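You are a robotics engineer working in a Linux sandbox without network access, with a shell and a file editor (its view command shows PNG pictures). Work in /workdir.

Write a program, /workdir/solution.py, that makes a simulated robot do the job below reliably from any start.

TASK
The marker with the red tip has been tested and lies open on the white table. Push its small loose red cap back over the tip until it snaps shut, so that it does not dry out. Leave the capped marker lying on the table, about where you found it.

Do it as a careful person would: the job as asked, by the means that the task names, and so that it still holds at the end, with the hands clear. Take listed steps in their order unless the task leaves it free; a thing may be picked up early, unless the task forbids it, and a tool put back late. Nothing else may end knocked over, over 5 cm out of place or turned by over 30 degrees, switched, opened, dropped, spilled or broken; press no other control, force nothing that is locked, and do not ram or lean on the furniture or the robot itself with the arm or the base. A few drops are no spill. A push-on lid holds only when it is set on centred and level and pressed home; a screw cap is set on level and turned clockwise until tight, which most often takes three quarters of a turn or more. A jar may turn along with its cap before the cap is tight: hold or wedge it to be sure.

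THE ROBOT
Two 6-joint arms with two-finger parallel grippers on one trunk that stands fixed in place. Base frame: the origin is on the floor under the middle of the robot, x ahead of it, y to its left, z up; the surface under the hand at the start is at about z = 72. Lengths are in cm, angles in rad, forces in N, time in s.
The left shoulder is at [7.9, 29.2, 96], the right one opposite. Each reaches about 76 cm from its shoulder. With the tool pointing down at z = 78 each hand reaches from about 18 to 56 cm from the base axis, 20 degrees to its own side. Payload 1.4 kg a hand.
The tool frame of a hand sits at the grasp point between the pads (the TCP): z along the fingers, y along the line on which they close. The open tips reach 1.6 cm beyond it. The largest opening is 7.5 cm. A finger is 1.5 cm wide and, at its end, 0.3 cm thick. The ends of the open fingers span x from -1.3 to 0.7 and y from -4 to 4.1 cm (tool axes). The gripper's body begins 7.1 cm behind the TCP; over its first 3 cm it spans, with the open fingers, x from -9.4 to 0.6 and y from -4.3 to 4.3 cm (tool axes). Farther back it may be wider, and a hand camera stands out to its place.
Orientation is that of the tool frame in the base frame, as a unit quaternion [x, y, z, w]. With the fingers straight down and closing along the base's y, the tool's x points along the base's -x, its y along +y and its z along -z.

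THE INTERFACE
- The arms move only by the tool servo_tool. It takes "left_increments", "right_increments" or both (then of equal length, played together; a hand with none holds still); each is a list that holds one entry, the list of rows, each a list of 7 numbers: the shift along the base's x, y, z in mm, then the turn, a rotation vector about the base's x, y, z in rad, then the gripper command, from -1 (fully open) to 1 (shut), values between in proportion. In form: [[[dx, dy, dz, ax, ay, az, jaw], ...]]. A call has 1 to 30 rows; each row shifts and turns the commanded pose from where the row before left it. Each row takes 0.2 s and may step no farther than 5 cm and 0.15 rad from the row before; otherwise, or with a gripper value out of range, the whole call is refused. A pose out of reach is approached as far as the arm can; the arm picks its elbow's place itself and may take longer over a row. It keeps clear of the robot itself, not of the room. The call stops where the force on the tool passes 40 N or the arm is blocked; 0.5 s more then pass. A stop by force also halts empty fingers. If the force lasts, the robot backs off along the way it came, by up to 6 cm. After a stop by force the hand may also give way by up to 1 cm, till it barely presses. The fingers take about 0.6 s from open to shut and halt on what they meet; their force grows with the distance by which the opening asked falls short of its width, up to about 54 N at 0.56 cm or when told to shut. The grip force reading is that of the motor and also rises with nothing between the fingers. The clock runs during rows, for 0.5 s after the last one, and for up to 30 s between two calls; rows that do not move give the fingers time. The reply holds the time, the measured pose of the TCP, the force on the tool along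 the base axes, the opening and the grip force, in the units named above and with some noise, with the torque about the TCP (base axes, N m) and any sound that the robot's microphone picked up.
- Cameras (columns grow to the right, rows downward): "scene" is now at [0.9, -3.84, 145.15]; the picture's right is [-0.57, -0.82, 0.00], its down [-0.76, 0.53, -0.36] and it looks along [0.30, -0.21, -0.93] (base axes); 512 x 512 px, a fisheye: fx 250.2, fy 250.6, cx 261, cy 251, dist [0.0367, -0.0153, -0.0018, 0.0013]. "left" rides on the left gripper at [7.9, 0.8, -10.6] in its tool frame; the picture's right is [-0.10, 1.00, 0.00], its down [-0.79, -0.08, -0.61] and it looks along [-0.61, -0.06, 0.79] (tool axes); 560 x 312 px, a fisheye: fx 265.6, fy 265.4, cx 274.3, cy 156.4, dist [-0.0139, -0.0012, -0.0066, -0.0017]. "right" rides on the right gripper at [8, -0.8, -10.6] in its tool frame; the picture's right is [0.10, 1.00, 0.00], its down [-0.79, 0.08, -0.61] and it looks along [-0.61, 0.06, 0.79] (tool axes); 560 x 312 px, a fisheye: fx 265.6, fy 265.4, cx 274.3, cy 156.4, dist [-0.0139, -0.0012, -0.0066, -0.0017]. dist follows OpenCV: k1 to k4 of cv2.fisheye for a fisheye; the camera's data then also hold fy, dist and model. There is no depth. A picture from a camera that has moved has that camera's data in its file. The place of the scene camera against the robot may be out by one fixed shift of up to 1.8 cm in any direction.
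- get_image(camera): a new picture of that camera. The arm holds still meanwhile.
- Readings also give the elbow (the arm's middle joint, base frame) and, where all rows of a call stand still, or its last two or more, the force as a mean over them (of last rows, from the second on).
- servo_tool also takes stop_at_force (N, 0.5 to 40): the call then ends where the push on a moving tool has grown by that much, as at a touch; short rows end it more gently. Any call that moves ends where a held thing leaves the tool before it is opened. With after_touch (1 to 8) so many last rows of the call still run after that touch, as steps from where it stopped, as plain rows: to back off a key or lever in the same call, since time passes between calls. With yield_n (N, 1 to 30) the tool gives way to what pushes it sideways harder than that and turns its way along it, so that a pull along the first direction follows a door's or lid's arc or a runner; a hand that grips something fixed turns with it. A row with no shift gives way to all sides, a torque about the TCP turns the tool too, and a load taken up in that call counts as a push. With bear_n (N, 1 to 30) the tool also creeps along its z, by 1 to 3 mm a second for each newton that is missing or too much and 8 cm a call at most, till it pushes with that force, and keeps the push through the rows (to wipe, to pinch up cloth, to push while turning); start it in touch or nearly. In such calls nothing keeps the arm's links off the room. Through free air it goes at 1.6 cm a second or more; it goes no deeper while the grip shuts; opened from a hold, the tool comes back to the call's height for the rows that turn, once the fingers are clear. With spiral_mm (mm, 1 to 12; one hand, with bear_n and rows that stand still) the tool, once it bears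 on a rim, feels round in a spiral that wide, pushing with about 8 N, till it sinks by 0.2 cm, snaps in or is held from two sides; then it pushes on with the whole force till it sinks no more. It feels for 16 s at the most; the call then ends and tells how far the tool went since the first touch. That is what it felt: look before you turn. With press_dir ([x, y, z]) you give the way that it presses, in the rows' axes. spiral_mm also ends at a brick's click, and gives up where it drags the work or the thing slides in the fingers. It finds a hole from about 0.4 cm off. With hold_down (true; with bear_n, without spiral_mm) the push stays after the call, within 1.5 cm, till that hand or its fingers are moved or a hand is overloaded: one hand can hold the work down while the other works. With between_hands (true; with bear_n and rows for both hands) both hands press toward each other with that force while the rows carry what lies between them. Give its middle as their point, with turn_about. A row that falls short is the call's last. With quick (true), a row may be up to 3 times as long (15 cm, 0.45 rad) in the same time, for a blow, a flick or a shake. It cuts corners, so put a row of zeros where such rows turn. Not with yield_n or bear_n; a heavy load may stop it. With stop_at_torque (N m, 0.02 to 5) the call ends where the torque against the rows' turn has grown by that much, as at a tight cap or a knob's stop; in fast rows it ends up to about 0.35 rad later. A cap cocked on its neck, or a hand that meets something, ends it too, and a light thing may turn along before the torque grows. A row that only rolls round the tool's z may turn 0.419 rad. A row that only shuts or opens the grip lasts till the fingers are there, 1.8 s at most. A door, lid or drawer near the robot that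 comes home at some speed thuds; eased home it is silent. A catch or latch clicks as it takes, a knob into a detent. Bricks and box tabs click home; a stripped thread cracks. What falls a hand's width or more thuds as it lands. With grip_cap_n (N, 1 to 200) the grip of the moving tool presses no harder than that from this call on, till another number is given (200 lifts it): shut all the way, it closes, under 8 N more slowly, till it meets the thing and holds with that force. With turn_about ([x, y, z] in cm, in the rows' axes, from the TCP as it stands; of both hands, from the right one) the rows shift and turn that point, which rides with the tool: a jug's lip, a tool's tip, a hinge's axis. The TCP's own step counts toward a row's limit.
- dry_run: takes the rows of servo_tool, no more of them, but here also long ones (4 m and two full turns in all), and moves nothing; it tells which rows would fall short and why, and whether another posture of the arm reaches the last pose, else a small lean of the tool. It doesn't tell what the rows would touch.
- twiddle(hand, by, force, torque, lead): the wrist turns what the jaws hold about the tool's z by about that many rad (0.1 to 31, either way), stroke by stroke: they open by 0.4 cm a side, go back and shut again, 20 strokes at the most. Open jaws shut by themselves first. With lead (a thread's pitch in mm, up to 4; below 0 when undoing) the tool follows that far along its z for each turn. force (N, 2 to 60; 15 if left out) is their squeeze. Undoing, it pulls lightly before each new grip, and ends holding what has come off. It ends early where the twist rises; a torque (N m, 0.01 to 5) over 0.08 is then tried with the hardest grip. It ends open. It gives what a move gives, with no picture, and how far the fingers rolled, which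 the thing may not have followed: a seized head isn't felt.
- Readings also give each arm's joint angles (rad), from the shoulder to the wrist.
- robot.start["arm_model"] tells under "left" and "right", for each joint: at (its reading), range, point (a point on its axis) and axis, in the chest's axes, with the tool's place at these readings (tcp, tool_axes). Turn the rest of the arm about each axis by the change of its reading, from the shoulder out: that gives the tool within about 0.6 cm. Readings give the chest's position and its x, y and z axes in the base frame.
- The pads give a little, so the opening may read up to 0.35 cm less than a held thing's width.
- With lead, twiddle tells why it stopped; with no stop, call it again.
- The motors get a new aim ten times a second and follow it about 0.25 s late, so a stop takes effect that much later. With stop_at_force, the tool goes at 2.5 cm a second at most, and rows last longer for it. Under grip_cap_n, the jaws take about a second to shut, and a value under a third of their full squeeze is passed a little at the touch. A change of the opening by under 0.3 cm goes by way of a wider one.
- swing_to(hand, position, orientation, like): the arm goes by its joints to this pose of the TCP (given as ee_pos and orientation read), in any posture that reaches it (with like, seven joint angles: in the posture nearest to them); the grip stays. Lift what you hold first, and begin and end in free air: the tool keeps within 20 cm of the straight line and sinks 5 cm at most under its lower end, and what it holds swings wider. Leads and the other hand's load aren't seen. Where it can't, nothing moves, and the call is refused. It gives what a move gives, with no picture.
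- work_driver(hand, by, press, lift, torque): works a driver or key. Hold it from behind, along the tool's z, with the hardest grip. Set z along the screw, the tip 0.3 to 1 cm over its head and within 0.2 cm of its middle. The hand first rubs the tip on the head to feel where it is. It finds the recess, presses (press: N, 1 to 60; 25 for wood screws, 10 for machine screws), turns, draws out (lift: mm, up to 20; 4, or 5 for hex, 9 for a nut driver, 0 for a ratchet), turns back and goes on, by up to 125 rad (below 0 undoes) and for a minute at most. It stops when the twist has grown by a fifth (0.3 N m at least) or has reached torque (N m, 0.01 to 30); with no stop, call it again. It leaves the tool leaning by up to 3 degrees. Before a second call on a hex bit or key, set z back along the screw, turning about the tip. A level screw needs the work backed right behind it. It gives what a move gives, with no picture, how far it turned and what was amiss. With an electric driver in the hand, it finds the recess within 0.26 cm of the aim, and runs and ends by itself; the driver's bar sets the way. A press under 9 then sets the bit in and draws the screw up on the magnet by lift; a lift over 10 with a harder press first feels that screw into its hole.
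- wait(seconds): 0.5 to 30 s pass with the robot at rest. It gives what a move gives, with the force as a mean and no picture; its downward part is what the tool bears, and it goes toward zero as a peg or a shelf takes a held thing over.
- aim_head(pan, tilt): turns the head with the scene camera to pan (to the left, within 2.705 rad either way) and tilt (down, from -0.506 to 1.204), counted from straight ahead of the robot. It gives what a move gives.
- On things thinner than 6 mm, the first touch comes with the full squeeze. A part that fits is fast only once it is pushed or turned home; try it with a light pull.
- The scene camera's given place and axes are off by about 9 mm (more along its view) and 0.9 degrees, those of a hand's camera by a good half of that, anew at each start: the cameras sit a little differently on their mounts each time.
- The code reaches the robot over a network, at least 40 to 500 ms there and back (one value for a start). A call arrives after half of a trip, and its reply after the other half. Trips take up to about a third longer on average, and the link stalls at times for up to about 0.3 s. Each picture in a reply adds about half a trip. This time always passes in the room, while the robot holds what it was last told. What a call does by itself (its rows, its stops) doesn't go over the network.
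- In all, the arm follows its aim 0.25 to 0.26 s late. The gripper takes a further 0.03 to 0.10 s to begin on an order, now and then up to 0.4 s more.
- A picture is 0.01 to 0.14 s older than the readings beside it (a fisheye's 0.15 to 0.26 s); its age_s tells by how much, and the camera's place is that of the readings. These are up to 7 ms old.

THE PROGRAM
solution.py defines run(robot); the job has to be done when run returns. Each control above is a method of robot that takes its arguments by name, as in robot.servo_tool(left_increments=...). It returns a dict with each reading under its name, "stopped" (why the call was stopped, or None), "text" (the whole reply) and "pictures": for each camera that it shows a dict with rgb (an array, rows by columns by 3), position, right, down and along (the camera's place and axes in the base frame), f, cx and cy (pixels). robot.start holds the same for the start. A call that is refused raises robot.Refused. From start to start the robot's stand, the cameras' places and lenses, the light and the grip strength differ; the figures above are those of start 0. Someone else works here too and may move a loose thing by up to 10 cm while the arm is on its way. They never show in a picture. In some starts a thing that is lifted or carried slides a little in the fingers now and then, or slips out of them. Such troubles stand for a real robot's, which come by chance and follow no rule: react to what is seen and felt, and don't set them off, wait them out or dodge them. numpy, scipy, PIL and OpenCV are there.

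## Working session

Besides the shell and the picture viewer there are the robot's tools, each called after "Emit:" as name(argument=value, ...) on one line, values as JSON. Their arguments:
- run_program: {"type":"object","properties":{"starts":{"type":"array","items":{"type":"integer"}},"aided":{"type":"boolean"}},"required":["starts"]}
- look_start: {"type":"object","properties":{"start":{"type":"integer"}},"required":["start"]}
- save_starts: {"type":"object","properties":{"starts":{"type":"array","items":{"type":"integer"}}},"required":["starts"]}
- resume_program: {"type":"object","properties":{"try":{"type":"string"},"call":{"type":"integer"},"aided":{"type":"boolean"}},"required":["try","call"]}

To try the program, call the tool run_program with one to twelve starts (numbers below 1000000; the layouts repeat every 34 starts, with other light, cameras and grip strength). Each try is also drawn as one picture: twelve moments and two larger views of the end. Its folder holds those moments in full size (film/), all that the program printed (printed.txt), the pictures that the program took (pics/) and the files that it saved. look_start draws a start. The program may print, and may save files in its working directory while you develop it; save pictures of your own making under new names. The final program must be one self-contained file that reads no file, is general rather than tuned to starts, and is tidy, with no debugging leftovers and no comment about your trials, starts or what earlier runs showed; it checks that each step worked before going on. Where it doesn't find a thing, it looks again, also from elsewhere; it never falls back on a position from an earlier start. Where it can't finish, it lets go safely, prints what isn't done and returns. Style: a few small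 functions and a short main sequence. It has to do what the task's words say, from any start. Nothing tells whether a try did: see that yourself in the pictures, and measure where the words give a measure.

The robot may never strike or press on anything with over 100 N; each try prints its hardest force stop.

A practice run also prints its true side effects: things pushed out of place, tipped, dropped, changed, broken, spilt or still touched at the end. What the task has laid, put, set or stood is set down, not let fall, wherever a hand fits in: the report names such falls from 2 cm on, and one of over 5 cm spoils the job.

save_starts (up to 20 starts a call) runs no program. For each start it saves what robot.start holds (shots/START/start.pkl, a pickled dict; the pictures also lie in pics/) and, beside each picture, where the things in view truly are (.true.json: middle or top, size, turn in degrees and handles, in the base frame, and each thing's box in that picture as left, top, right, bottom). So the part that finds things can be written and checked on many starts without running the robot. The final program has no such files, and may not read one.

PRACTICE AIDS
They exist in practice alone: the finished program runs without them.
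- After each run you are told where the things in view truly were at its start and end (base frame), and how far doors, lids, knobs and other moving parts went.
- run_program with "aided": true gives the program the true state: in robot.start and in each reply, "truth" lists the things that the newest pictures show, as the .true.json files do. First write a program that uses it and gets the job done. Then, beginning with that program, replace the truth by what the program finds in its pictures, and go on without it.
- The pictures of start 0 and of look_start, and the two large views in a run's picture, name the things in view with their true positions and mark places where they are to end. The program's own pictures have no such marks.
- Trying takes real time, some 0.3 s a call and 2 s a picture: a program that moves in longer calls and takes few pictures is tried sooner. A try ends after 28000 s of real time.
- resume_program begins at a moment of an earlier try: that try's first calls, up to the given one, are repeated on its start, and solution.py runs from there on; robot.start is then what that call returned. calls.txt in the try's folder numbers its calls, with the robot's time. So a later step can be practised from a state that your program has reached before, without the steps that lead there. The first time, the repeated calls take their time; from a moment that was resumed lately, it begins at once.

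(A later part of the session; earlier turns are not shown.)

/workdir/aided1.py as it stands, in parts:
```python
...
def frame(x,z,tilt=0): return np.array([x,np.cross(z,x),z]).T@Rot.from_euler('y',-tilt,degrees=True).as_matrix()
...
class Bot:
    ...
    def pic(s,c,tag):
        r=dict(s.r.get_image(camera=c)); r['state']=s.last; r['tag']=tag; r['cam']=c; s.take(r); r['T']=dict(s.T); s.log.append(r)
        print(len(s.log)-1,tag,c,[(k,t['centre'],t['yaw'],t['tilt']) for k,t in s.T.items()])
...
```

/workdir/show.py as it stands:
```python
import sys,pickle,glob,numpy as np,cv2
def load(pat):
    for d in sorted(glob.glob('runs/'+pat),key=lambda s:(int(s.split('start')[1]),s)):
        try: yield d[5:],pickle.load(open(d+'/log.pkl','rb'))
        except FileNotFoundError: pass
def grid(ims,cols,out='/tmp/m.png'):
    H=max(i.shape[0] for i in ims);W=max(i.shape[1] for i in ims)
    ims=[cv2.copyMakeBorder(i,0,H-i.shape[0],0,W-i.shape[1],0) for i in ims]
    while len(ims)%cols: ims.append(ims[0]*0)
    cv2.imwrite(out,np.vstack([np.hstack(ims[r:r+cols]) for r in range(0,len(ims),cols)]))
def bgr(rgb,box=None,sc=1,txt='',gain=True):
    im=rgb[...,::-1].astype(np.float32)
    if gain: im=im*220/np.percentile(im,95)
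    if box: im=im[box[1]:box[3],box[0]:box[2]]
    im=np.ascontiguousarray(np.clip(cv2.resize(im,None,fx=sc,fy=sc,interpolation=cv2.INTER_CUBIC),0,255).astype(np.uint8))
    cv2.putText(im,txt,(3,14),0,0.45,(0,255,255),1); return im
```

View /tmp/m.png

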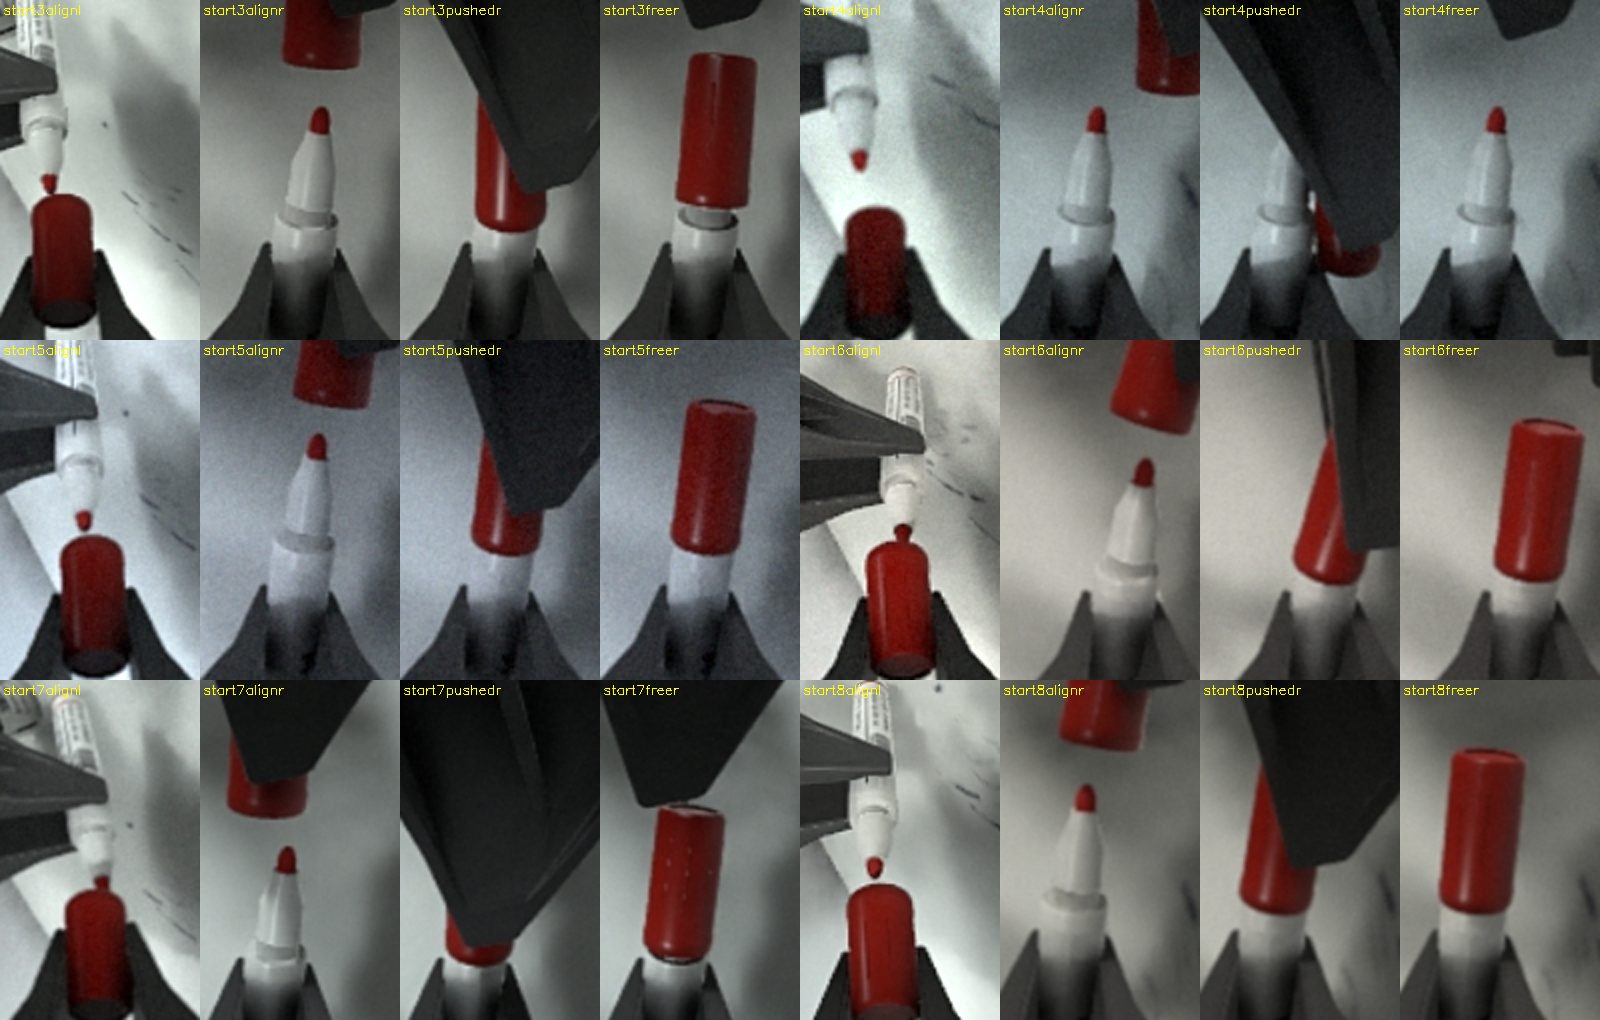

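```bash
cd /workdir; cat > an8.py <<'E'
from show import *
np.set_printoptions(precision=1,suppress=True,linewidth=200)
def tip(gray,u):
    x0,y0=int(u[0])-30,int(u[1])-30
    w=cv2.resize(cv2.GaussianBlur(gray[y0:y0+70,x0:x0+60],(0,0),0.7),None,fx=4,fy=4,interpolation=cv2.INTER_CUBIC)
    dark=np.percentile(w[200:],15); bright=np.percentile(w[:140],60)
    n,lab,st,_=cv2.connectedComponentsWithStats((w<(dark+bright)/2).astype(np.uint8))
    k=np.bincount(lab[-8:].ravel())[1:].argmax()+1
    ys,xs=np.nonzero(lab==k); top=ys.min()
    s=ys<top+20
    return np.array([x0+(xs[s].mean()+.5)/4-.5,y0+(top+.5)/4-.5])
NOM={'left':[(201.0,133.3),(342.7,121.5)],'right':[(200.7,120.6),(344.7,132.6)]}
acc={}
for n,L in list(load('009*'))+list(load('010*')):
    for h in NOM:
        P=[L[0]['pictures'][h]['rgb']]+[r['pictures'][h]['rgb'] for r in L if r.get('cam')==h and r['tag'] in('survey','mhover','chover')]
        g=np.max([p.astype(np.float32).max(2) for p in P],0)
        ts=[tip(g,u) for u in NOM[h]]; print(n,h,np.ravel(ts),np.linalg.norm(ts[0]-ts[1]))
        for i,t in enumerate(ts):
            M=np.array([[1/6,0,t[0]-40],[0,1/6,t[1]-15]])
            w=cv2.warpAffine(g,M,(480,480),flags=cv2.INTER_CUBIC|cv2.WARP_INVERSE_MAP)
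            acc.setdefault((h,i),[]).append(w/np.percentile(w,80))
ims=[]
for k,v in acc.items():
    m=np.median(v,0); ims.append(cv2.cvtColor(np.clip(m*220,0,255).astype(np.uint8),8))
    th=(np.percentile(m[300:],10)+np.percentile(m[:100],50))/2
    print(k)
    for y in (0.5,1,2,3,5,8,15,25,35,45,55):
        row=m[int((y+15)*6)]; xs=np.nonzero(row<th)[0]
        if len(xs): print('  ',y,round(xs.min()/6-40,1),round(xs.max()/6-40,1),end=';')
    print()
grid(ims,4)
E
python3 an8.py
```

```text
009_start0 left [195.8 120.6 338.3 108.1] 143.06249675340413
009_start0 right [197.3 122.9 343.2 134.4] 146.43379100397777
009_start2 left [195.8 138.4 337.6 126.1] 142.32757866551768
009_start2 right [203.3 118.4 345.8 131.1] 143.05298607960458
010_start3 left [193.9 133.1 333.5 119.6] 140.27915466213676
010_start3 right [205.2 116.9 351.9 129.1] 147.24157918472554
010_start4 left [197.3 131.9 340.6 118.9] 143.93154100887392
010_start4 right [198.3 119.9 338.9 131.1] 140.95203084377906
010_start5 left [202.8 131.6 352.1 119.1] 149.74121477345852
010_start5 right [206.5 117.9 346.4 130.6] 140.48873327272898
010_start6 left [207.4 133.4 352.7 121.1] 145.7389079900962
010_start6 right [214.3 120.4 360.1 134.1] 146.5059877503595
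010_start7 left [205.9 129.1 350.6 116.6] 145.23779969286792
010_start7 right [194.4 134.9 337.1 146.4] 143.1598402514383
010_start8 left [196.6 140.1 348.6 128.9] 152.41931536336523
010_start8 right [189.4 120.6 339.4 133.1] 150.4931941558149
010_start9 left [209.3 137.4 346.2 125.6] 137.37960577957557
010_start9 right [201.7 127.1 345.2 139.6] 143.9783806546406
010_start10 left [201.2 135.4 346.5 122.6] 145.8897630682532
010_start10 right [195.5 133.9 328.  144.9] 132.99663313582428
010_start11 left [200.8 139.6 338.6 128.9] 138.25065288186724
010_start11 right [194.8 128.4 336.8 140.1] 142.54746180954044
010_start12 left [196.4 119.6 342.4 107.6] 146.48811206939368
010_start12 right [199.1 122.6 338.5 134.1] 139.88891552345882
010_start13 left [200.  135.4 339.  123.6] 139.49358615945954
010_start13 right [201.4 133.4 337.3 144.9] 136.43128141527728
010_start14 left [204.8 135.6 337.7 124.6] 133.38336701874684
010_start14 right [208.9 130.9 341.3 140.6] 132.73474298416997
('left', 0)
   0.5 -1.5 2.2;   1 -2.2 2.8;   2 -2.8 3.3;   3 -3.5 3.5;   5 -4.8 4.2;   8 -7.0 5.0;   15 -11.8 6.8;   25 -18.5 7.3;   35 -25.8 7.5;   45 -35.3 7.7;   55 -40.0 7.8;
('left', 1)
   0.5 -2.0 1.3;   1 -3.0 2.0;   2 -3.5 2.7;   3 -3.5 3.3;   5 -3.7 5.2;   8 -3.8 7.7;   15 -4.2 13.2;   25 -3.2 21.2;   35 -2.2 31.0;   45 -0.8 39.8;   55 0.3 39.8;
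('right', 0)
   0.5 -1.5 2.5;   1 -1.8 3.0;   2 -2.8 3.5;   3 -3.5 3.5;   5 -5.2 3.7;   8 -7.5 3.8;   15 -13.0 4.2;   25 -20.7 3.3;   35 -30.5 2.2;   45 -40.0 1.3;   55 -40.0 0.0;
('right', 1)
   0.5 -2.3 1.7;   1 -3.0 2.2;   2 -3.3 3.0;   3 -3.7 3.7;   5 -4.2 5.0;   8 -5.0 6.8;   15 -6.8 11.7;   25 -7.3 17.8;   35 -7.7 25.0;   45 -8.0 34.2;   55 -8.2 39.8;
```

View /tmp/m.png

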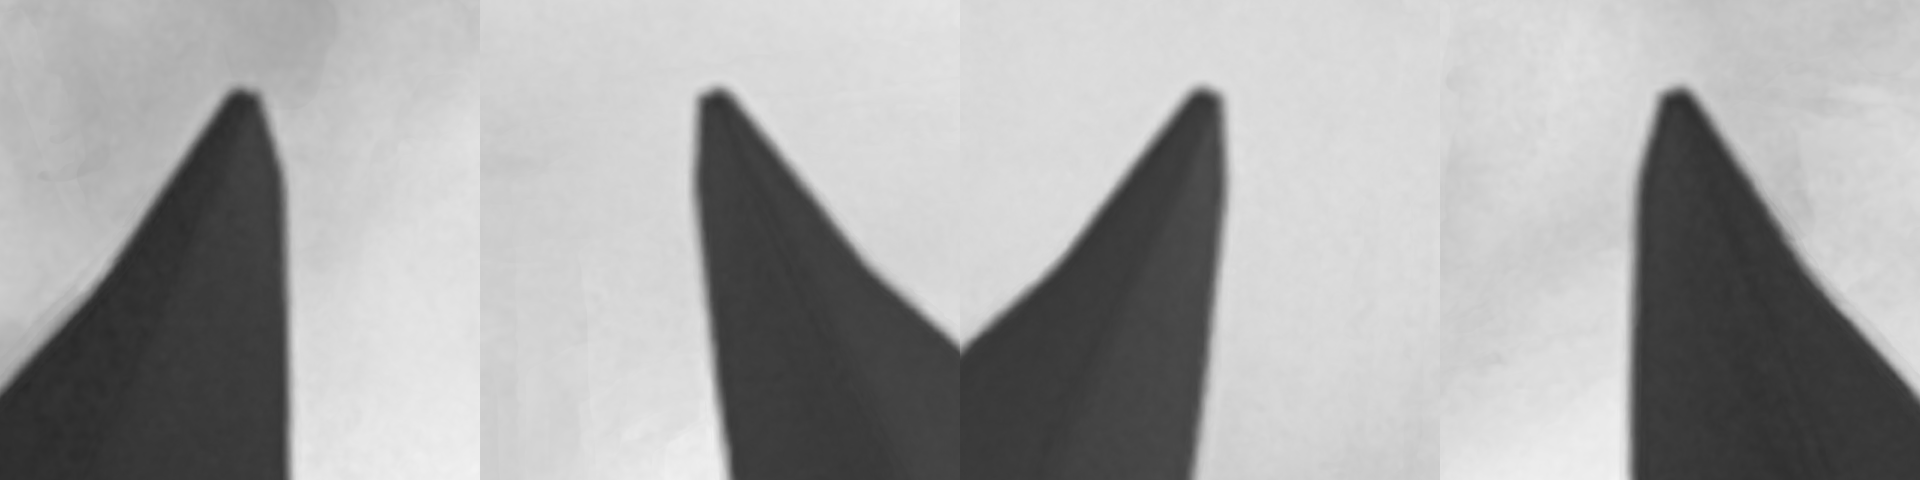

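```bash
cd /workdir; cat > an9.py <<'E'
from show import *
def redness(rgb):
    img=rgb.astype(np.float32); grey=img.min(2)
    white=np.median(img[grey>np.percentile(grey,70)],axis=0)
    r,g,b=cv2.split(cv2.GaussianBlur(img/white,(0,0),0.8))
    return r-g-abs(g-b),r
ims=[]
for n,L in load('010_start*'):
    if int(n.split('start')[1]) not in (3,4,5,7,11,13): continue
    for r in L:
        if r.get('cam')=='right' and r['tag'] in('survey','mhover','mopen'):
            rgb=r['pictures']['right']['rgb']; red,R=redness(rgb)
            ratio=red/(R+0.15)
            ims.append(bgr(rgb,(240,20,340,260),1.5,n[4:]+r['tag']))
            ims.append(cv2.resize(cv2.applyColorMap(np.clip(ratio[20:260,240:340]*255/0.4,0,255).astype(np.uint8),cv2.COLORMAP_JET),None,fx=1.5,fy=1.5))
grid(ims,12)
from scipy.spatial.transform import Rotation as Rot
np.set_printoptions(precision=2,suppress=True,linewidth=200)
for h in('left','right'):
    A=[]
    for i in range(34):
        s=pickle.load(open(f'shots/{i}/start.pkl','rb')); p=s['pictures'][h]; R=Rot.from_quat(s[h+'_orientation']).as_matrix()
        A.append(np.r_[R.T@(np.array(p['position'])-s[h+'_ee_pos']),R.T@p['along'],R.T@p['right'],p['f'],p['cx'],p['cy']])
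    A=np.array(A);print(h,np.median(A,0),A.std(0)); print([(i,a) for i,a in enumerate(A) if abs(a-np.median(A,0)).max()>0.25])
E
python3 an9.py
```

```text
left [  7.98   0.76 -10.65  -0.61  -0.06   0.79  -0.1    1.    -0.   265.6  274.3  156.4 ] [0.08 0.09 0.02 0.   0.   0.   0.   0.   0.   0.   0.   0.  ]
[]
right [  7.95  -0.78 -10.47  -0.61   0.06   0.79   0.1    1.    -0.   265.6  274.3  156.4 ] [0.08 0.02 0.09 0.   0.   0.   0.   0.   0.   0.   0.   0.  ]
[(14, array([  7.55,  -0.76,  -9.95,  -0.61,   0.06,   0.79,   0.1 ,   1.  ,  -0.  , 265.6 , 274.3 , 156.4 ]))]
```

View /tmp/m.png

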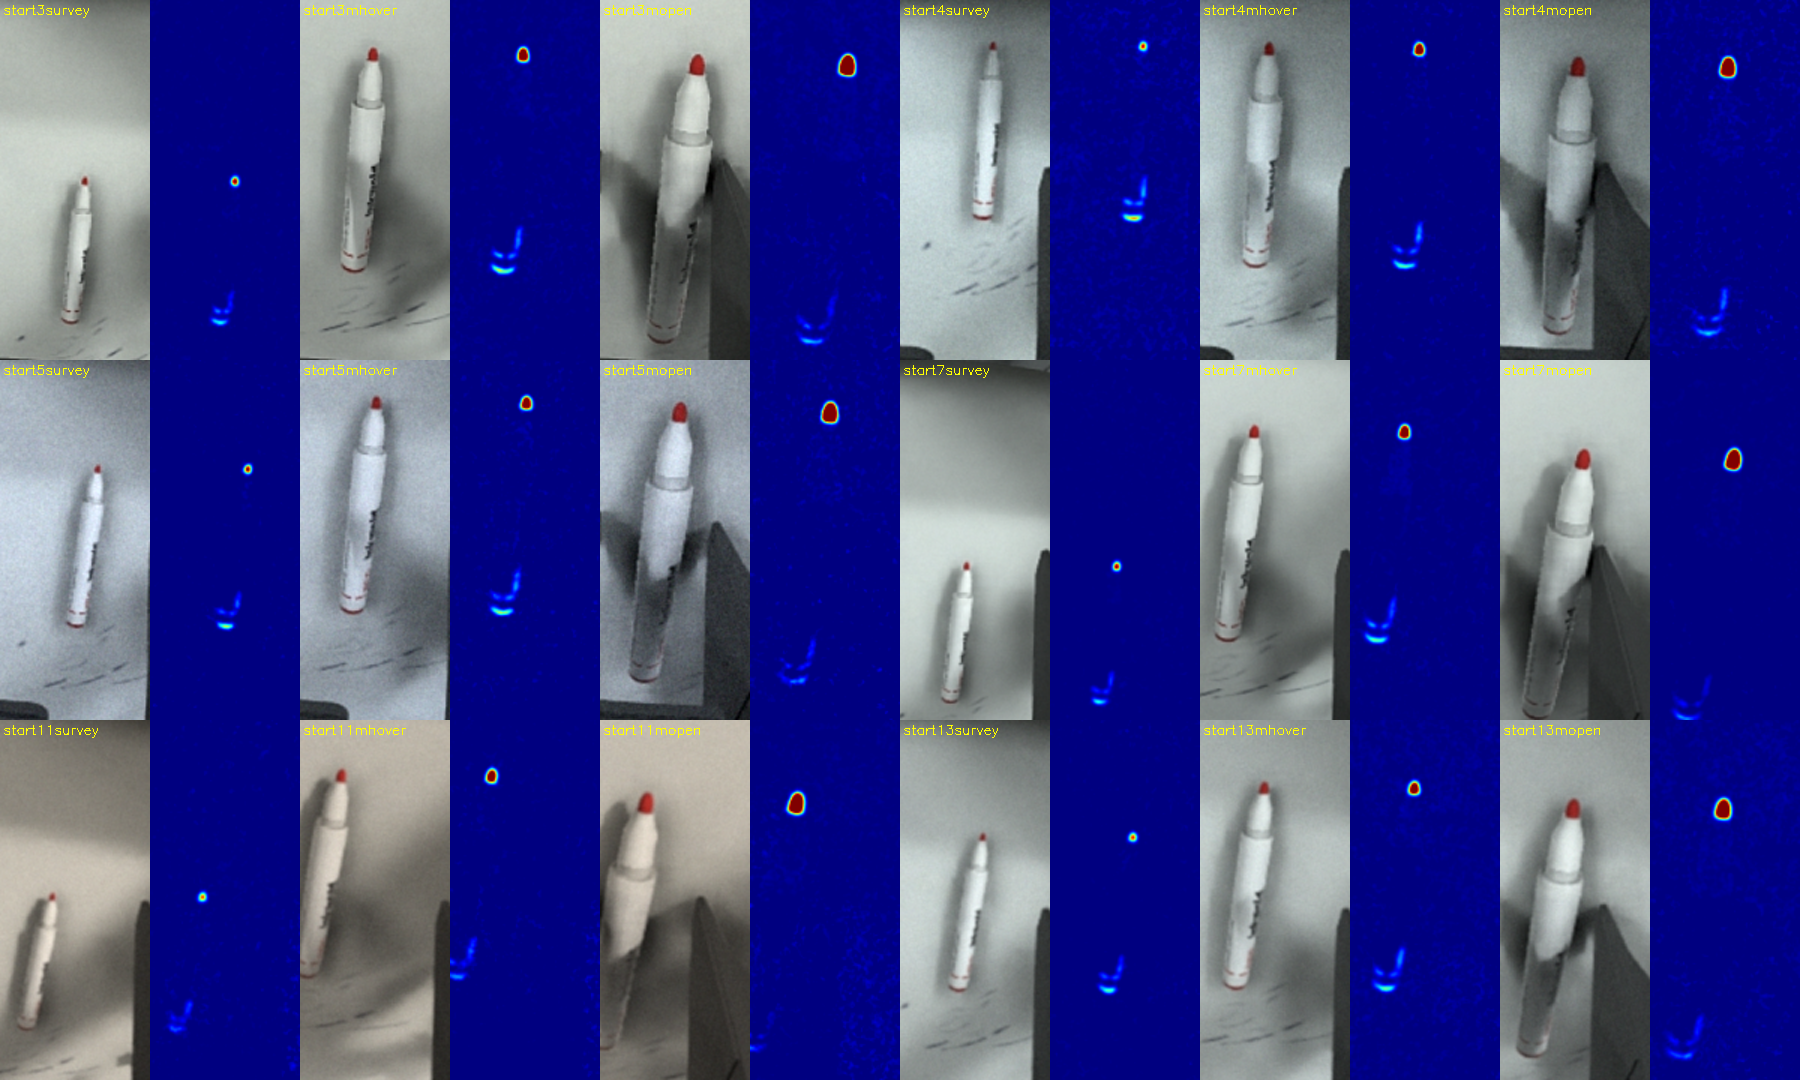

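```bash
cd /workdir; cat > p1_vision.py <<'E'
"""Cap the red marker: the right hand holds the marker, the left hand pushes the cap on.

Lengths are in cm. A pose is a pair (position, rotation matrix) in the base frame.
"""
from collections import namedtuple

import cv2
import numpy as np
from scipy.ndimage import map_coordinates
from scipy.optimize import least_squares
from scipy.spatial.transform import Rotation

AHEAD, LEFT, UP = np.eye(3)
TABLE = 72.0
SHOULDER = {"left": np.array([7.9, 29.2, 96.0]), "right": np.array([7.9, -29.2, 96.0])}
FINGERTIPS = np.array([[0.6, -3.9, 1.6], [0.6, 3.9, 1.6]])  # of the open hand, in its tool frame
FINGER_OUTLINES = (  # in pixels from each tip, in the left camera; the right one sees them mirrored
    [(-18.2, 25), (-2.2, 0.7), (0, 0), (2.8, 1), (6.8, 14), (7.4, 25)],
    [(-3.2, 25), (-4.2, 14), (-3.3, 1.5), (0, 0), (2, 1), (21, 25)],
)

BARREL_RADIUS, NIB_TO_TAIL, NIB_TO_SHOULDER = 0.8, 12.9, 2.45
CAP_RADIUS, CAP_HALF = 0.85, 1.7

Blob = namedtuple("Blob", "ray outline span")  # unit rays; span is the widest angle across it
Thing = namedtuple("Thing", "place axis")  # marker: nib, tail to nib; cap: middle, top to mouth


class Trouble(Exception):
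    """A step did not work out."""


def norm(vector):
    return np.linalg.norm(vector)


def unit(vectors):
    return vectors / np.linalg.norm(vectors, axis=-1, keepdims=True)


def turn(axis, degrees):
    return Rotation.from_rotvec(axis * degrees, degrees=True).as_matrix()


# ---------------------------------------------------------------- seeing

class View:
    """One picture of a hand camera, placed in the base frame."""

    def __init__(self, picture, origin, axes):
        self.origin, self.axes, self.focal = origin, axes, picture["f"]
        matrix = [[picture["f"], 0, picture["cx"]], [0, picture["fy"], picture["cy"]], [0, 0, 1]]
        self.lens = np.array(matrix, float), np.array(picture["dist"], float)
        image = picture["rgb"].astype(np.float32)
        least = image.min(axis=2)
        white = np.median(image[least >= np.percentile(least, 70)], axis=0)
        r, self.grey, b = cv2.split(cv2.GaussianBlur(image / white, (0, 0), 0.8))
        self.red = r - self.grey - abs(self.grey - b)
        self.redness = self.red / (r + 0.15)

    def rays(self, pixels):
        flat = cv2.fisheye.undistortPoints(np.array(pixels, float).reshape(-1, 1, 2), *self.lens)
        return unit(np.c_[flat[:, 0], np.ones(len(flat))]) @ self.axes

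    def pixels(self, points):
        local = (points - self.origin) @ self.axes.T
        flat = (local[..., :2] / np.maximum(local[..., 2:], 0.1)).reshape(-1, 1, 2)
        return cv2.fisheye.distortPoints(flat, *self.lens).reshape(*points.shape[:-1], 2)

    def sample(self, layer, points):
        column, row = np.moveaxis(self.pixels(points), -1, 0)
        return map_coordinates(layer, [row, column], order=1)

    def on_plane(self, ray, point, normal=UP):
        return self.origin + ray * ((point - self.origin) @ normal) / (ray @ normal)

    def blobs(self):
        """The strongly red patches, each outlined where its red has fallen to a half."""
        count, labels, stats, _ = cv2.connectedComponentsWithStats(np.uint8(self.redness > 0.2))
        for label in range(1, count):
            x, y, width, height, area = stats[label]
            if area < 4:
                continue
            x0, y0 = max(x - 4, 0), max(y - 4, 0)
            box = np.s_[y0:y + height + 4, x0:x + width + 4]
            red = self.red[box] * cv2.dilate(np.uint8(labels[box] == label), np.ones((3, 3)))
            inside = red - 0.5 * cv2.dilate(red, np.ones((5, 5)))
            fine = cv2.resize(inside, None, fx=4, fy=4, interpolation=cv2.INTER_LINEAR) > 0
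            contours, _ = cv2.findContours(np.uint8(fine), cv2.RETR_EXTERNAL, cv2.CHAIN_APPROX_NONE)
            edge = max(contours, key=len)[:, 0]
            edge = edge[np.linspace(0, len(edge) - 1, 80).astype(int)]
            outline = self.rays((edge + 0.5) / 4 - 0.5 + [x0, y0])
            yield Blob(unit(outline.mean(axis=0)), outline, np.arccos(min((outline @ outline.T).min(), 1)))


def find_fingertips(pictures, hand, expected):
    """The pixels of the two open fingertips: what stays dark in all the pictures."""
    brightest = np.max([picture["rgb"].max(axis=2) for picture in pictures], axis=0)
    outlines = FINGER_OUTLINES if hand == "left" else np.multiply(FINGER_OUTLINES[::-1], [-1, 1])
    tips = []
    for outline, near in zip(outlines, expected.round().astype(int)):
        wedge = np.full((4 * 32, 4 * 48), 255, np.uint8)
        cv2.fillPoly(wedge, [np.int32(np.round(4 * np.add(outline, [24, 8])))], 0)
        window = brightest[near[1] - 38:near[1] + 54, near[0] - 54:near[0] + 54]
        window = cv2.resize(window, None, fx=4, fy=4, interpolation=cv2.INTER_CUBIC)
        match = cv2.matchTemplate(window, cv2.GaussianBlur(wedge, (0, 0), 3), cv2.TM_CCOEFF_NORMED)
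        _, score, _, corner = cv2.minMaxLoc(match)
        tips.append((near - 30 + np.divide(corner, 4) - 0.375, score))
    return np.array([tip for tip, _ in tips]), min(score for _, score in tips)


def fit_cap(view, blob, guess, frame, shift_sd, turn_sd):
    """Fit the cap's silhouette to a blob, parts of which may be hidden.

    The guess is trusted to shift_sd (cm) and turn_sd (degrees) along the axes of frame.
    Returns the cap and the misfit of each outline point in pixels (positive: outside).
    """
    angles = np.linspace(0, np.pi / 2, 16)[:, None]
    spread = np.r_[shift_sd, turn_sd]

    def cap(change):
        change = change * spread
        return Thing(guess.place + frame @ change[:3], turn(frame @ change[3:], 1) @ guess.axis)

    def misfit(change):
        middle, axis = cap(change)
        sight = middle - view.origin
        offset = blob.outline * (blob.outline @ sight)[:, None] - sight
        cos = blob.outline @ axis
        sin = np.sqrt(1.000001 - cos ** 2)
        along = abs(offset @ axis) / sin
        across = abs((offset * np.cross(blob.outline, axis)).sum(axis=1)) / sin
        beyond = ((along - CAP_HALF * sin) * np.cos(angles) + across * np.sin(angles)
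                  - CAP_RADIUS * np.hypot(cos * np.cos(angles), np.sin(angles)))
        return beyond.max(axis=0) * view.focal / norm(sight)

    def residuals(change):
        pixels = misfit(change)
        return np.r_[1.5 * pixels / (1 + pixels ** 2) ** np.where(pixels < 0, 0.5, 0.25), change]

    best = least_squares(residuals, np.zeros(6), max_nfev=40).x
    return cap(best), misfit(best)


def within_reach(place):
    return 12 < place[0] < 62 and -32 < place[1] < 30


def find_cap(view):
    """The loose cap on the table, standing or lying, or None."""
    axes = [-UP] + [turn(UP, degrees) @ AHEAD for degrees in (0, 45, 90, 135)]
    found, least = None, 0.45
    for blob in view.blobs():
        for axis in axes:
            standing = axis[2] < 0
            place = view.on_plane(blob.ray, (TABLE + (CAP_HALF if standing else CAP_RADIUS)) * UP)
            if not (within_reach(place) and 1.4 < blob.span * norm(place - view.origin) < 4.6):
                continue
            cap, misfit = fit_cap(view, blob, Thing(place, axis), np.eye(3), (3, 3, 0.5), (3, 3, 40))
            error = abs(misfit).mean() + 0.05 * abs(cap.place[2] - place[2]) + (0 if standing else 0.06)
            if error < least:
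                found, least = cap, error
    return found


def trace_barrel(view, nib):
    """The way from tail to nib in which a barrel with a red end shows best, and how well."""
    axes = np.array([turn(UP, degrees) @ AHEAD for degrees in range(360)])[:, None]
    middles = nib - axes * np.linspace(3, 12, 19)[:, None]
    sides = unit(np.cross(axes, middles - view.origin))
    shade = [np.log(view.sample(view.grey, middles + sides * offset) + 0.05)
             for offset in (-1.05, -0.55, 0.55, 1.05)]
    edges = (np.clip(shade[1] - shade[0], -0.1, 0.25) + np.clip(shade[2] - shade[3], -0.1, 0.25))
    ends = nib - axes * np.linspace(NIB_TO_TAIL - 1, NIB_TO_TAIL + 1.5, 26)[:, None]
    tail = np.mean([view.sample(view.redness, ends + sides[:, -1:] * offset)
                    for offset in (-0.4, -0.2, 0, 0.2, 0.4)], axis=0).max(axis=1)
    score = edges.mean(axis=1) * np.clip(tail / 0.06, 0, 1)
    return axes[score.argmax(), 0], score.max()


def nib_blobs(view, distance):
    """The blobs that have the size of the nib when seen from about that far."""
    return [blob for blob in view.blobs() if 0.25 < blob.span * distance < 1.0]


def find_marker(view):
    """The open marker on the table, or None."""
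    found, best = None, 0.08
    for blob in view.blobs():
        nib = view.on_plane(blob.ray, (TABLE + BARREL_RADIUS) * UP)
        if within_reach(nib) and 0.25 < blob.span * norm(nib - view.origin) < 1.0:
            axis, score = trace_barrel(view, nib)
            if score > best:
                found, best = Thing(nib, axis), score
    return found
E
cat > t1.py <<'E'
from show import *
from p1_vision import *
import time
np.set_printoptions(precision=2,suppress=True,linewidth=200)
def pose(s,h): return np.array(s[h+'_ee_pos']),Rotation.from_quat(s[h+'_orientation']).as_matrix()
def mount(L,h,tags=('survey',)):
    p,R=pose(L[0],h); pic=L[0]['pictures'][h]
    o=R.T@(pic['position']-p); A=np.array([pic['right'],pic['down'],pic['along']])@R
    v=View(pic,o,A); P=[pic]+[r['pictures'][h] for r in L if r.get('cam')==h and r['tag'] in tags]
    tips,sc=find_fingertips(P,h,v.pixels(FINGERTIPS))
    M=[np.eye(3)-np.outer(d,d) for d in v.rays(tips)]
    o2=np.linalg.solve(sum(M),sum(m@t for m,t in zip(M,FINGERTIPS)))
    miss=norm(M[0]@(FINGERTIPS[0]-o2))
    return o2,A,tips,sc,o2-o,miss
def view(r,m):
    p,R=pose(r['state'],r['cam']); return View(r['pictures'][r['cam']],p+R@m[0],m[1]@R.T)
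if __name__=='__main__':
  for n,L in list(load('009*'))+list(load('010*')):
    for h in('left','right'):
        a=mount(L,h,()); b=mount(L,h); c=mount(L,h,('survey','mhover','chover'))
        print(n[4:],h,c[2].ravel(),'d',c[4],'miss %.2f'%c[5],'scores %.2f %.2f %.2f'%(a[3],b[3],c[3]),'diff %.2f %.2f'%(norm(a[0]-c[0]),norm(b[0]-c[0])))
E
python3 t1.py
```

```text
start0 left [195.62 119.88 338.62 108.38] d [-0.79  0.45 -0.16] miss 0.04 scores 0.97 0.97 0.97 diff 0.00 0.01
start0 right [197.62 122.38 343.12 134.12] d [-0.15  0.25  0.28] miss 0.01 scores 0.97 0.98 0.98 diff 0.02 0.00
start2 left [196.12 138.38 337.38 126.38] d [0.11 0.44 0.25] miss 0.00 scores 0.94 0.96 0.97 diff 0.00 0.00
start2 right [203.38 118.12 345.62 130.88] d [-0.15 -0.01 -0.05] miss 0.03 scores 0.88 0.96 0.98 diff 0.03 0.03
start3 left [194.12 132.88 333.62 120.38] d [ 0.04  0.73 -0.08] miss 0.01 scores 0.95 0.95 0.94 diff 0.03 0.03
start3 right [205.38 116.62 351.62 128.38] d [-0.48 -0.21  0.21] miss 0.02 scores 0.89 0.98 0.98 diff 0.02 0.00
start4 left [197.38 131.38 340.88 119.12] d [-0.28  0.39  0.21] miss 0.01 scores 0.95 0.96 0.97 diff 0.00 0.00
start4 right [198.62 119.62 338.88 131.12] d [ 0.02  0.36 -0.28] miss 0.00 scores 0.68 0.98 0.98 diff 0.59 0.00
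start5 left [202.88 130.88 351.88 118.62] d [-0.47 -0.38  0.65] miss 0.00 scores 0.95 0.97 0.97 diff 0.01 0.01
start5 right [206.62 117.38 346.38 130.38] d [-0.06 -0.12 -0.38] miss 0.03 scores 0.61 0.96 0.96 diff 0.34 0.00
start6 left [207.62 133.62 352.38 120.38] d [-0.16 -0.49  0.37] miss 0.03 scores 0.78 0.97 0.98 diff 0.02 0.01
start6 right [214.38 120.88 359.88 133.12] d [-0.32 -0.7   0.28] miss 0.01 scores 0.94 0.98 0.98 diff 0.05 0.03
start7 left [205.88 128.88 350.38 115.88] d [-0.4  -0.16  0.19] miss 0.03 scores 0.84 0.89 0.89 diff 0.02 0.00
start7 right [194.88 134.62 336.88 146.12] d [0.6  0.43 0.33] miss 0.01 scores 0.93 0.97 0.97 diff 0.00 0.00
start8 left [196.88 139.62 348.12 128.38] d [-0.15 -0.02  1.1 ] miss 0.02 scores 0.94 0.95 0.96 diff 0.02 0.02
start8 right [189.88 119.62 339.12 133.62] d [-0.36  0.56  0.59] miss 0.05 scores 0.77 0.94 0.94 diff 0.35 0.00
start9 left [209.12 138.62 346.12 126.12] d [ 0.44 -0.23 -0.1 ] miss 0.04 scores 0.92 0.92 0.91 diff 0.01 0.01
start9 right [201.88 126.88 344.88 139.88] d [0.21 0.04 0.23] miss 0.03 scores 0.60 0.98 0.98 diff 1.94 0.00
start10 left [201.12 135.38 346.38 122.38] d [-0.16  0.08  0.44] miss 0.03 scores 0.88 0.90 0.96 diff 0.05 0.03
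start10 right [195.38 134.88 327.88 145.88] d [ 1.24  0.64 -0.5 ] miss 0.02 scores 0.74 0.88 0.95 diff 0.05 0.03
start11 left [200.88 140.12 338.38 129.62] d [ 0.5   0.47 -0.04] miss 0.03 scores 0.93 0.95 0.93 diff 0.00 0.00
start11 right [195.12 128.12 337.12 140.12] d [0.32 0.47 0.14] miss 0.02 scores 0.92 0.93 0.92 diff 0.01 0.00
start12 left [196.38 118.38 342.12 107.12] d [-1.05  0.24  0.04] miss 0.05 scores 0.96 0.96 0.97 diff 0.01 0.00
start12 right [199.38 122.62 338.62 134.38] d [ 0.21  0.32 -0.26] miss 0.02 scores 0.65 0.95 0.95 diff 1.94 0.00
start13 left [199.88 135.38 338.88 123.88] d [ 0.22  0.39 -0.06] miss 0.01 scores 0.92 0.95 0.95 diff 0.04 0.00
start13 right [201.62 133.62 337.12 145.62] d [ 0.98  0.21 -0.25] miss 0.04 scores 0.77 0.93 0.93 diff 0.26 0.00
start14 left [204.62 135.88 337.62 125.38] d [ 0.66  0.11 -0.65] miss 0.01 scores 0.77 0.79 0.94 diff 0.09 0.03
start14 right [209.12 131.62 341.38 141.12] d [ 1.36 -0.19 -1.21] miss 0.04 scores 0.76 0.93 0.97 diff 0.33 0.01
```

```bash
cd /workdir; cat > t2.py <<'E'
from t1 import *
import sys
res={}
for n,L in list(load('009*'))+list(load('010*')):
    M={h:mount(L,h,('survey','mhover','chover')) for h in('left','right')}
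    for r in L:
        if 'cam' not in r or r['tag'] not in('survey','mhover','mnear','mopen','chover','cnear','copen'):continue
        v=view(r,M[r['cam']]); key=r['tag']+r['cam'][0]; t0=time.time()
        if r['tag'][0] in 'sm':
            m=find_marker(v)
            if m: res.setdefault('M '+key,[]).append([*(m.place-r['T']['m']['centre']+[6.3,0,0])[:2],np.degrees(np.arctan2(-m.axis[1],-m.axis[0])),trace_barrel(v,m.place)[1],time.time()-t0])
            else: print(n,key,'no marker')
        if r['tag'][0] in 'sc':
            c=find_cap(v)
            if c:
                res.setdefault('C '+key,[]).append([*(c.place-r['T']['c']['centre']),np.degrees(np.arccos(-c.axis[2])),time.time()-t0])
                if c.axis[2]>-0.9: print(n,key,'lying',c)
            else: print(n,key,'no cap')
for k,a in res.items():
    a=np.array(a);print(k,len(a),'mean',a.mean(0),'sd',a.std(0),'min',a.min(0),'max',a.max(0))
E
python3 t2.py
```

```text
009_start0 surveyl no marker
009_start0 cnearl no cap
009_start2 surveyr no cap
009_start2 surveyl no cap
009_start2 mopenr no marker
009_start2 copenl no cap
010_start3 surveyr no cap
010_start4 copenl no cap
010_start5 surveyr no cap
010_start6 surveyr no cap
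010_start6 surveyl no cap
010_start6 mopenr no marker
010_start6 copenl no cap
010_start7 surveyr no cap
010_start7 copenl no cap
010_start8 surveyr no cap
010_start9 surveyr no cap
010_start9 surveyl no cap
010_start10 surveyr no cap
010_start10 surveyl no marker
010_start10 surveyl no cap
010_start10 copenl no cap
010_start11 surveyr no cap
010_start13 surveyr no cap
010_start13 surveyl no cap
010_start14 surveyr no cap
010_start14 surveyl no cap
M surveyr 14 mean [-0.3   0.34 -1.21  0.39  0.02] sd [0.46 0.72 3.07 0.03 0.  ] min [-1.14 -0.89 -6.    0.34  0.01] max [0.56 1.29 4.   0.45 0.02]
C surveyr 3 mean [-0.04  1.92 -1.59  7.08  0.09] sd [0.91 0.78 0.12 0.64 0.01] min [-0.92  1.05 -1.71  6.27  0.08] max [ 1.2   2.95 -1.43  7.83  0.1 ]
C surveyl 8 mean [ 0.51 -0.57 -1.7   3.77  0.11] sd [0.71 0.84 0.19 1.11 0.02] min [-0.66 -2.01 -1.93  2.04  0.09] max [ 1.53  0.34 -1.34  5.54  0.17]
M mhoverr 14 mean [-0.01  0.46 -1.43  0.37  0.02] sd [0.23 0.45 2.74 0.05 0.  ] min [-0.35 -0.35 -6.    0.26  0.01] max [0.47 1.05 3.   0.43 0.02]
M mnearr 14 mean [ 0.02  0.32 -1.36  0.2   0.02] sd [0.1  0.33 2.66 0.05 0.  ] min [-0.15 -0.17 -5.    0.14  0.01] max [0.23 0.76 3.   0.34 0.02]
M mopenr 12 mean [-0.01  0.43  0.25  0.19  0.02] sd [0.09 0.32 2.95 0.09 0.  ] min [-0.15 -0.12 -5.    0.12  0.01] max [0.14 0.9  5.   0.35 0.02]
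C choverl 14 mean [ 0.78 -1.3  -1.26  1.71  0.07] sd [0.31 0.9  0.32 0.51 0.01] min [ 0.43 -2.8  -1.97  0.98  0.06] max [ 1.53  0.03 -0.65  2.66  0.09]
C copenl 9 mean [ 0.58 -0.89 -0.64  3.25  0.07] sd [0.21 0.75 0.33 1.49 0.01] min [ 0.28 -1.97 -1.28  0.95  0.06] max [ 0.98  0.08 -0.11  5.45  0.08]
M surveyl 12 mean [  0.98  -0.45 -14.25   0.27   0.02] sd [ 3.57  1.16 50.03  0.07  0.  ] min [  -1.94   -2.15 -180.      0.13    0.01] max [12.54  1.48  4.    0.37  0.02]
C cnearl 13 mean [ 0.64 -1.15 -0.84  2.75  0.08] sd [0.22 0.67 0.28 0.88 0.01] min [ 0.27 -2.27 -1.27  1.29  0.05] max [ 1.06 -0.17 -0.2   4.01  0.09]
```

```bash
cd /workdir; cat shots/1/pics/000_left.true.json | python3 -c "
import json,sys
for t in json.load(sys.stdin):
    if 'marker' in t['name']: print(t)" | head -3; cat > t3.py <<'E'
from t1 import *
ims=[]
def draw(r,v,blob,cap,sc=6,txt='',half=45):
    c=v.pixels(v.origin+blob.ray*10); x0,y0=int(c[0])-half,max(int(c[1])-half,0)
    im=bgr(r['pictures'][r['cam']]['rgb'],(x0,y0,x0+2*half,y0+2*half),sc,txt)
    f=lambda P:((v.pixels(P)-[x0,y0]+.5)*sc-.5).round().astype(int)
    for p in f(v.origin+blob.outline*10): cv2.circle(im,tuple(map(int,p)),1,(0,255,0),-1)
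    if cap:
        a=unit(np.cross(cap.axis,[.3,.5,.8]));b=np.cross(cap.axis,a);t=np.linspace(0,6.283,40)[:,None]
        P=np.vstack([cap.place+s*CAP_HALF*cap.axis+CAP_RADIUS*(a*np.cos(t)+b*np.sin(t)) for s in(-1,1)])
        cv2.polylines(im,[cv2.convexHull(f(P).astype(np.int32))],True,(255,255,0),1)
    return im
if __name__=='__main__':
  for n,L in list(load('009*2'))+list(load('010*t[4679]')):
    M={h:mount(L,h,('survey','mhover','chover')) for h in('left','right')}
    for r in L:
        if r.get('tag') in('chover','copen'):
            v=view(r,M['left']); c0=np.array(r['T']['c']['centre'])
            b=max(v.blobs(),key=lambda b:b.ray@unit(c0-v.origin))
            cap,mis=fit_cap(v,b,Thing(v.on_plane(b.ray,c0),-UP),np.eye(3),(3,3,.5),(3,3,40))
            ims.append(draw(r,v,b,cap,4.4,f'{n[4:]} {abs(mis).mean():.2f} {cap.place[2]:.2f}'))
  grid(ims,5)
E
python3 t3.py
```

```text
Traceback (most recent call last):
  File "<string>", line 4, in <module>
    if 'marker' in t['name']: print(t)
                   ~^^^^^^^^
TypeError: string indices must be integers, not 'str'
```

View /tmp/m.png

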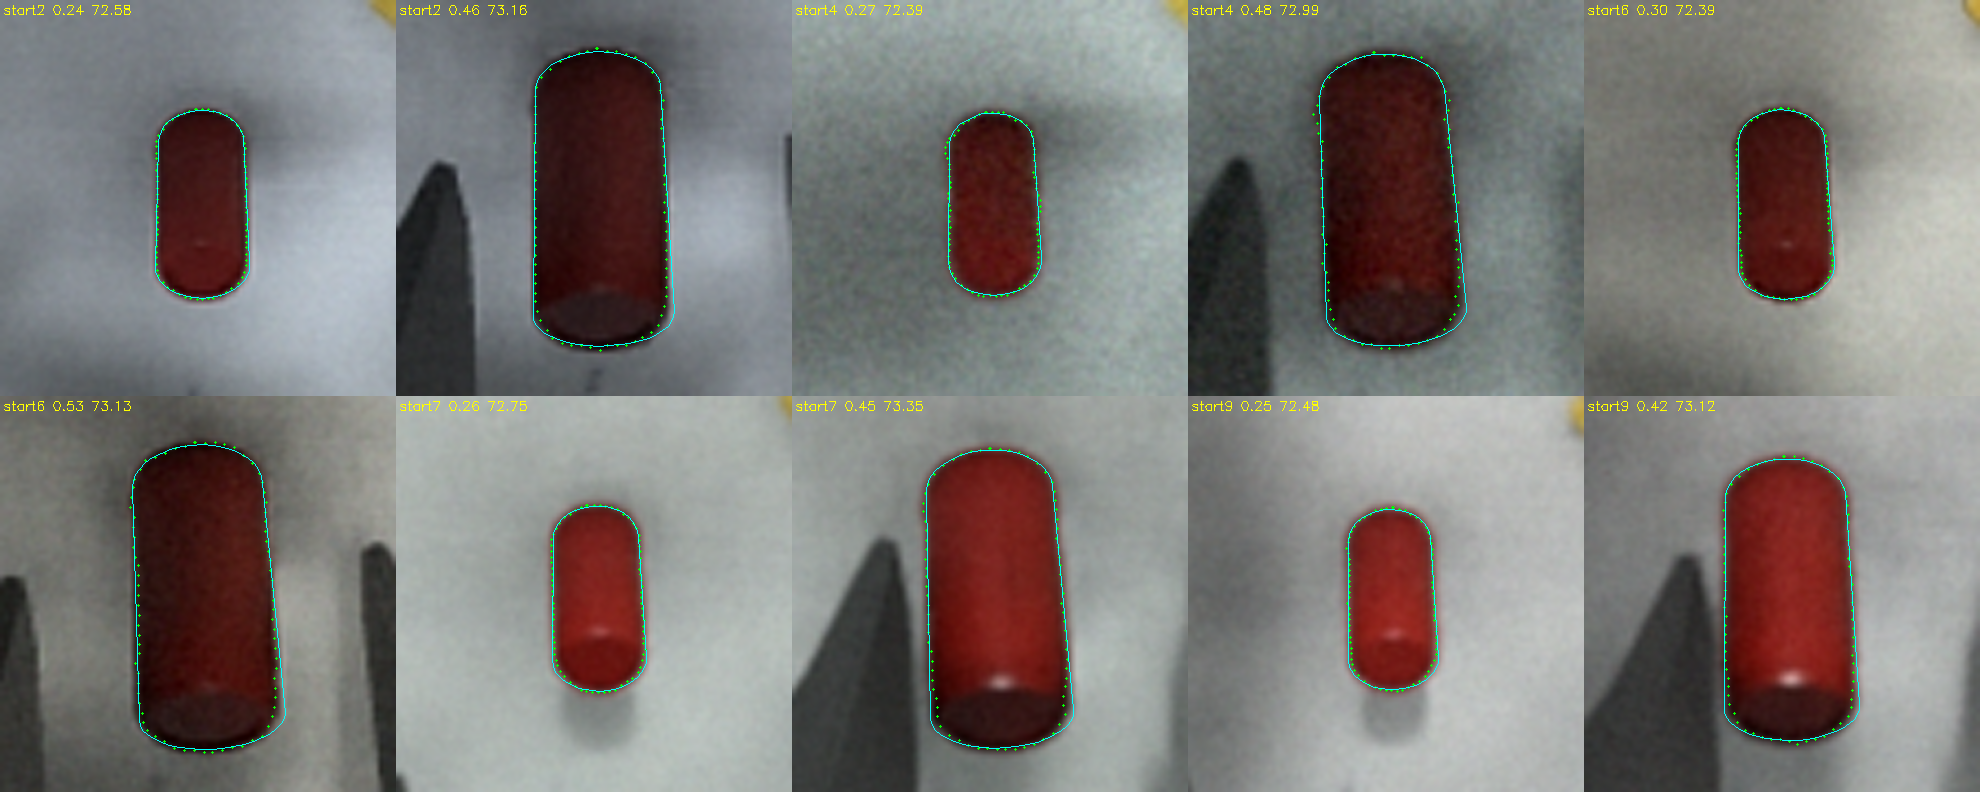

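```bash
cd /workdir; python3 -c "
import json
d=json.load(open('shots/1/pics/000_left.true.json'))
for k,v in d.items():
    if isinstance(v,list):
        for t in v:
            if 'marker' in str(t): print(t)
" | head -2; cat > t4.py <<'E'
from t1 import *
T=np.linspace(0,np.pi,31)[:,None]
def sd(o,rays,c,a,rm,rt,H):
    s=c-o; off=rays*(rays@s)[:,None]-s; cos=rays@a; sin=np.sqrt(1-cos**2)
    al=off@a/sin; ac=abs((off*np.cross(rays,a)).sum(1))/sin
    e=np.hypot(cos*np.cos(T),np.sin(T)); h=H*sin*np.cos(T)
    return (al*np.cos(T)+ac*np.sin(T)-np.maximum(h+rm*e,-h+rt*e)).max(0)*265.6/norm(s)
D=[]
for n,L in list(load('009*'))+list(load('010*')):
    M=mount(L,'left',('survey','chover')); V=[]
    for r in L:
        if r.get('tag') in('chover','cnear','copen'):
            v=view(r,M); c0=np.array(r['T']['c']['centre'])
            b=max(v.blobs(),key=lambda b:b.ray@unit(c0-v.origin)); V.append((v.origin,b.outline,pose(r['state'],'left')[0]))
    D.append((c0,V))
for usebias in (0,1):
    def res(x):
        out=[x[3:4]*(100 if not usebias else 0.01)]
        for i,(c0,V) in enumerate(D):
            y=x[4+6*i:10+6*i]; W=turn(y[3:],1)
            for o,rays,p in V:
                out.append(sd(p+W@(o-p),rays@W.T,c0+y[:3],-UP,*x[:3])+x[3])
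            out.append(y/[1,1,1,3,3,3]*.3)
        return np.concatenate(out)
    r=least_squares(res,np.r_[.85,.78,1.7,0,np.zeros(6*len(D))],loss='soft_l1',f_scale=.4,max_nfev=30)
    print(r.x[:4].round(3),abs(r.fun).mean()); Y=r.x[4:].reshape(-1,6);print(Y.mean(0),Y.std(0))
E
python3 t4.py
```

```text
{'name': 'marker', 'centre': [36.4, -10.0, 72.8], 'size': [1.6, 1.6, 13.2], 'yaw': -90.0, 'tilt': 90, 'foot_top_z': [72.0, 73.6], 'box': [124, 51, 163, 126]}
{'name': 'marker cap', 'centre': [43.0, 4.0, 73.7], 'size': [1.7, 1.7, 3.4], 'yaw': -90.0, 'tilt': 0, 'foot_top_z': [72.0, 75.4], 'box': [220, 105, 234, 124]}
[0.79 0.71 1.64 0.  ] 0.4097232398926361
[-0.   -0.32 -0.03  1.02 -0.03  1.35] [0.21 0.6  0.28 1.97 2.09 2.79]
[0.81 0.73 1.66 0.25] 0.4091964585542675
[ 0.06 -0.37 -0.09  0.92 -0.15  1.35] [0.21 0.6  0.28 1.98 2.09 2.78]
```

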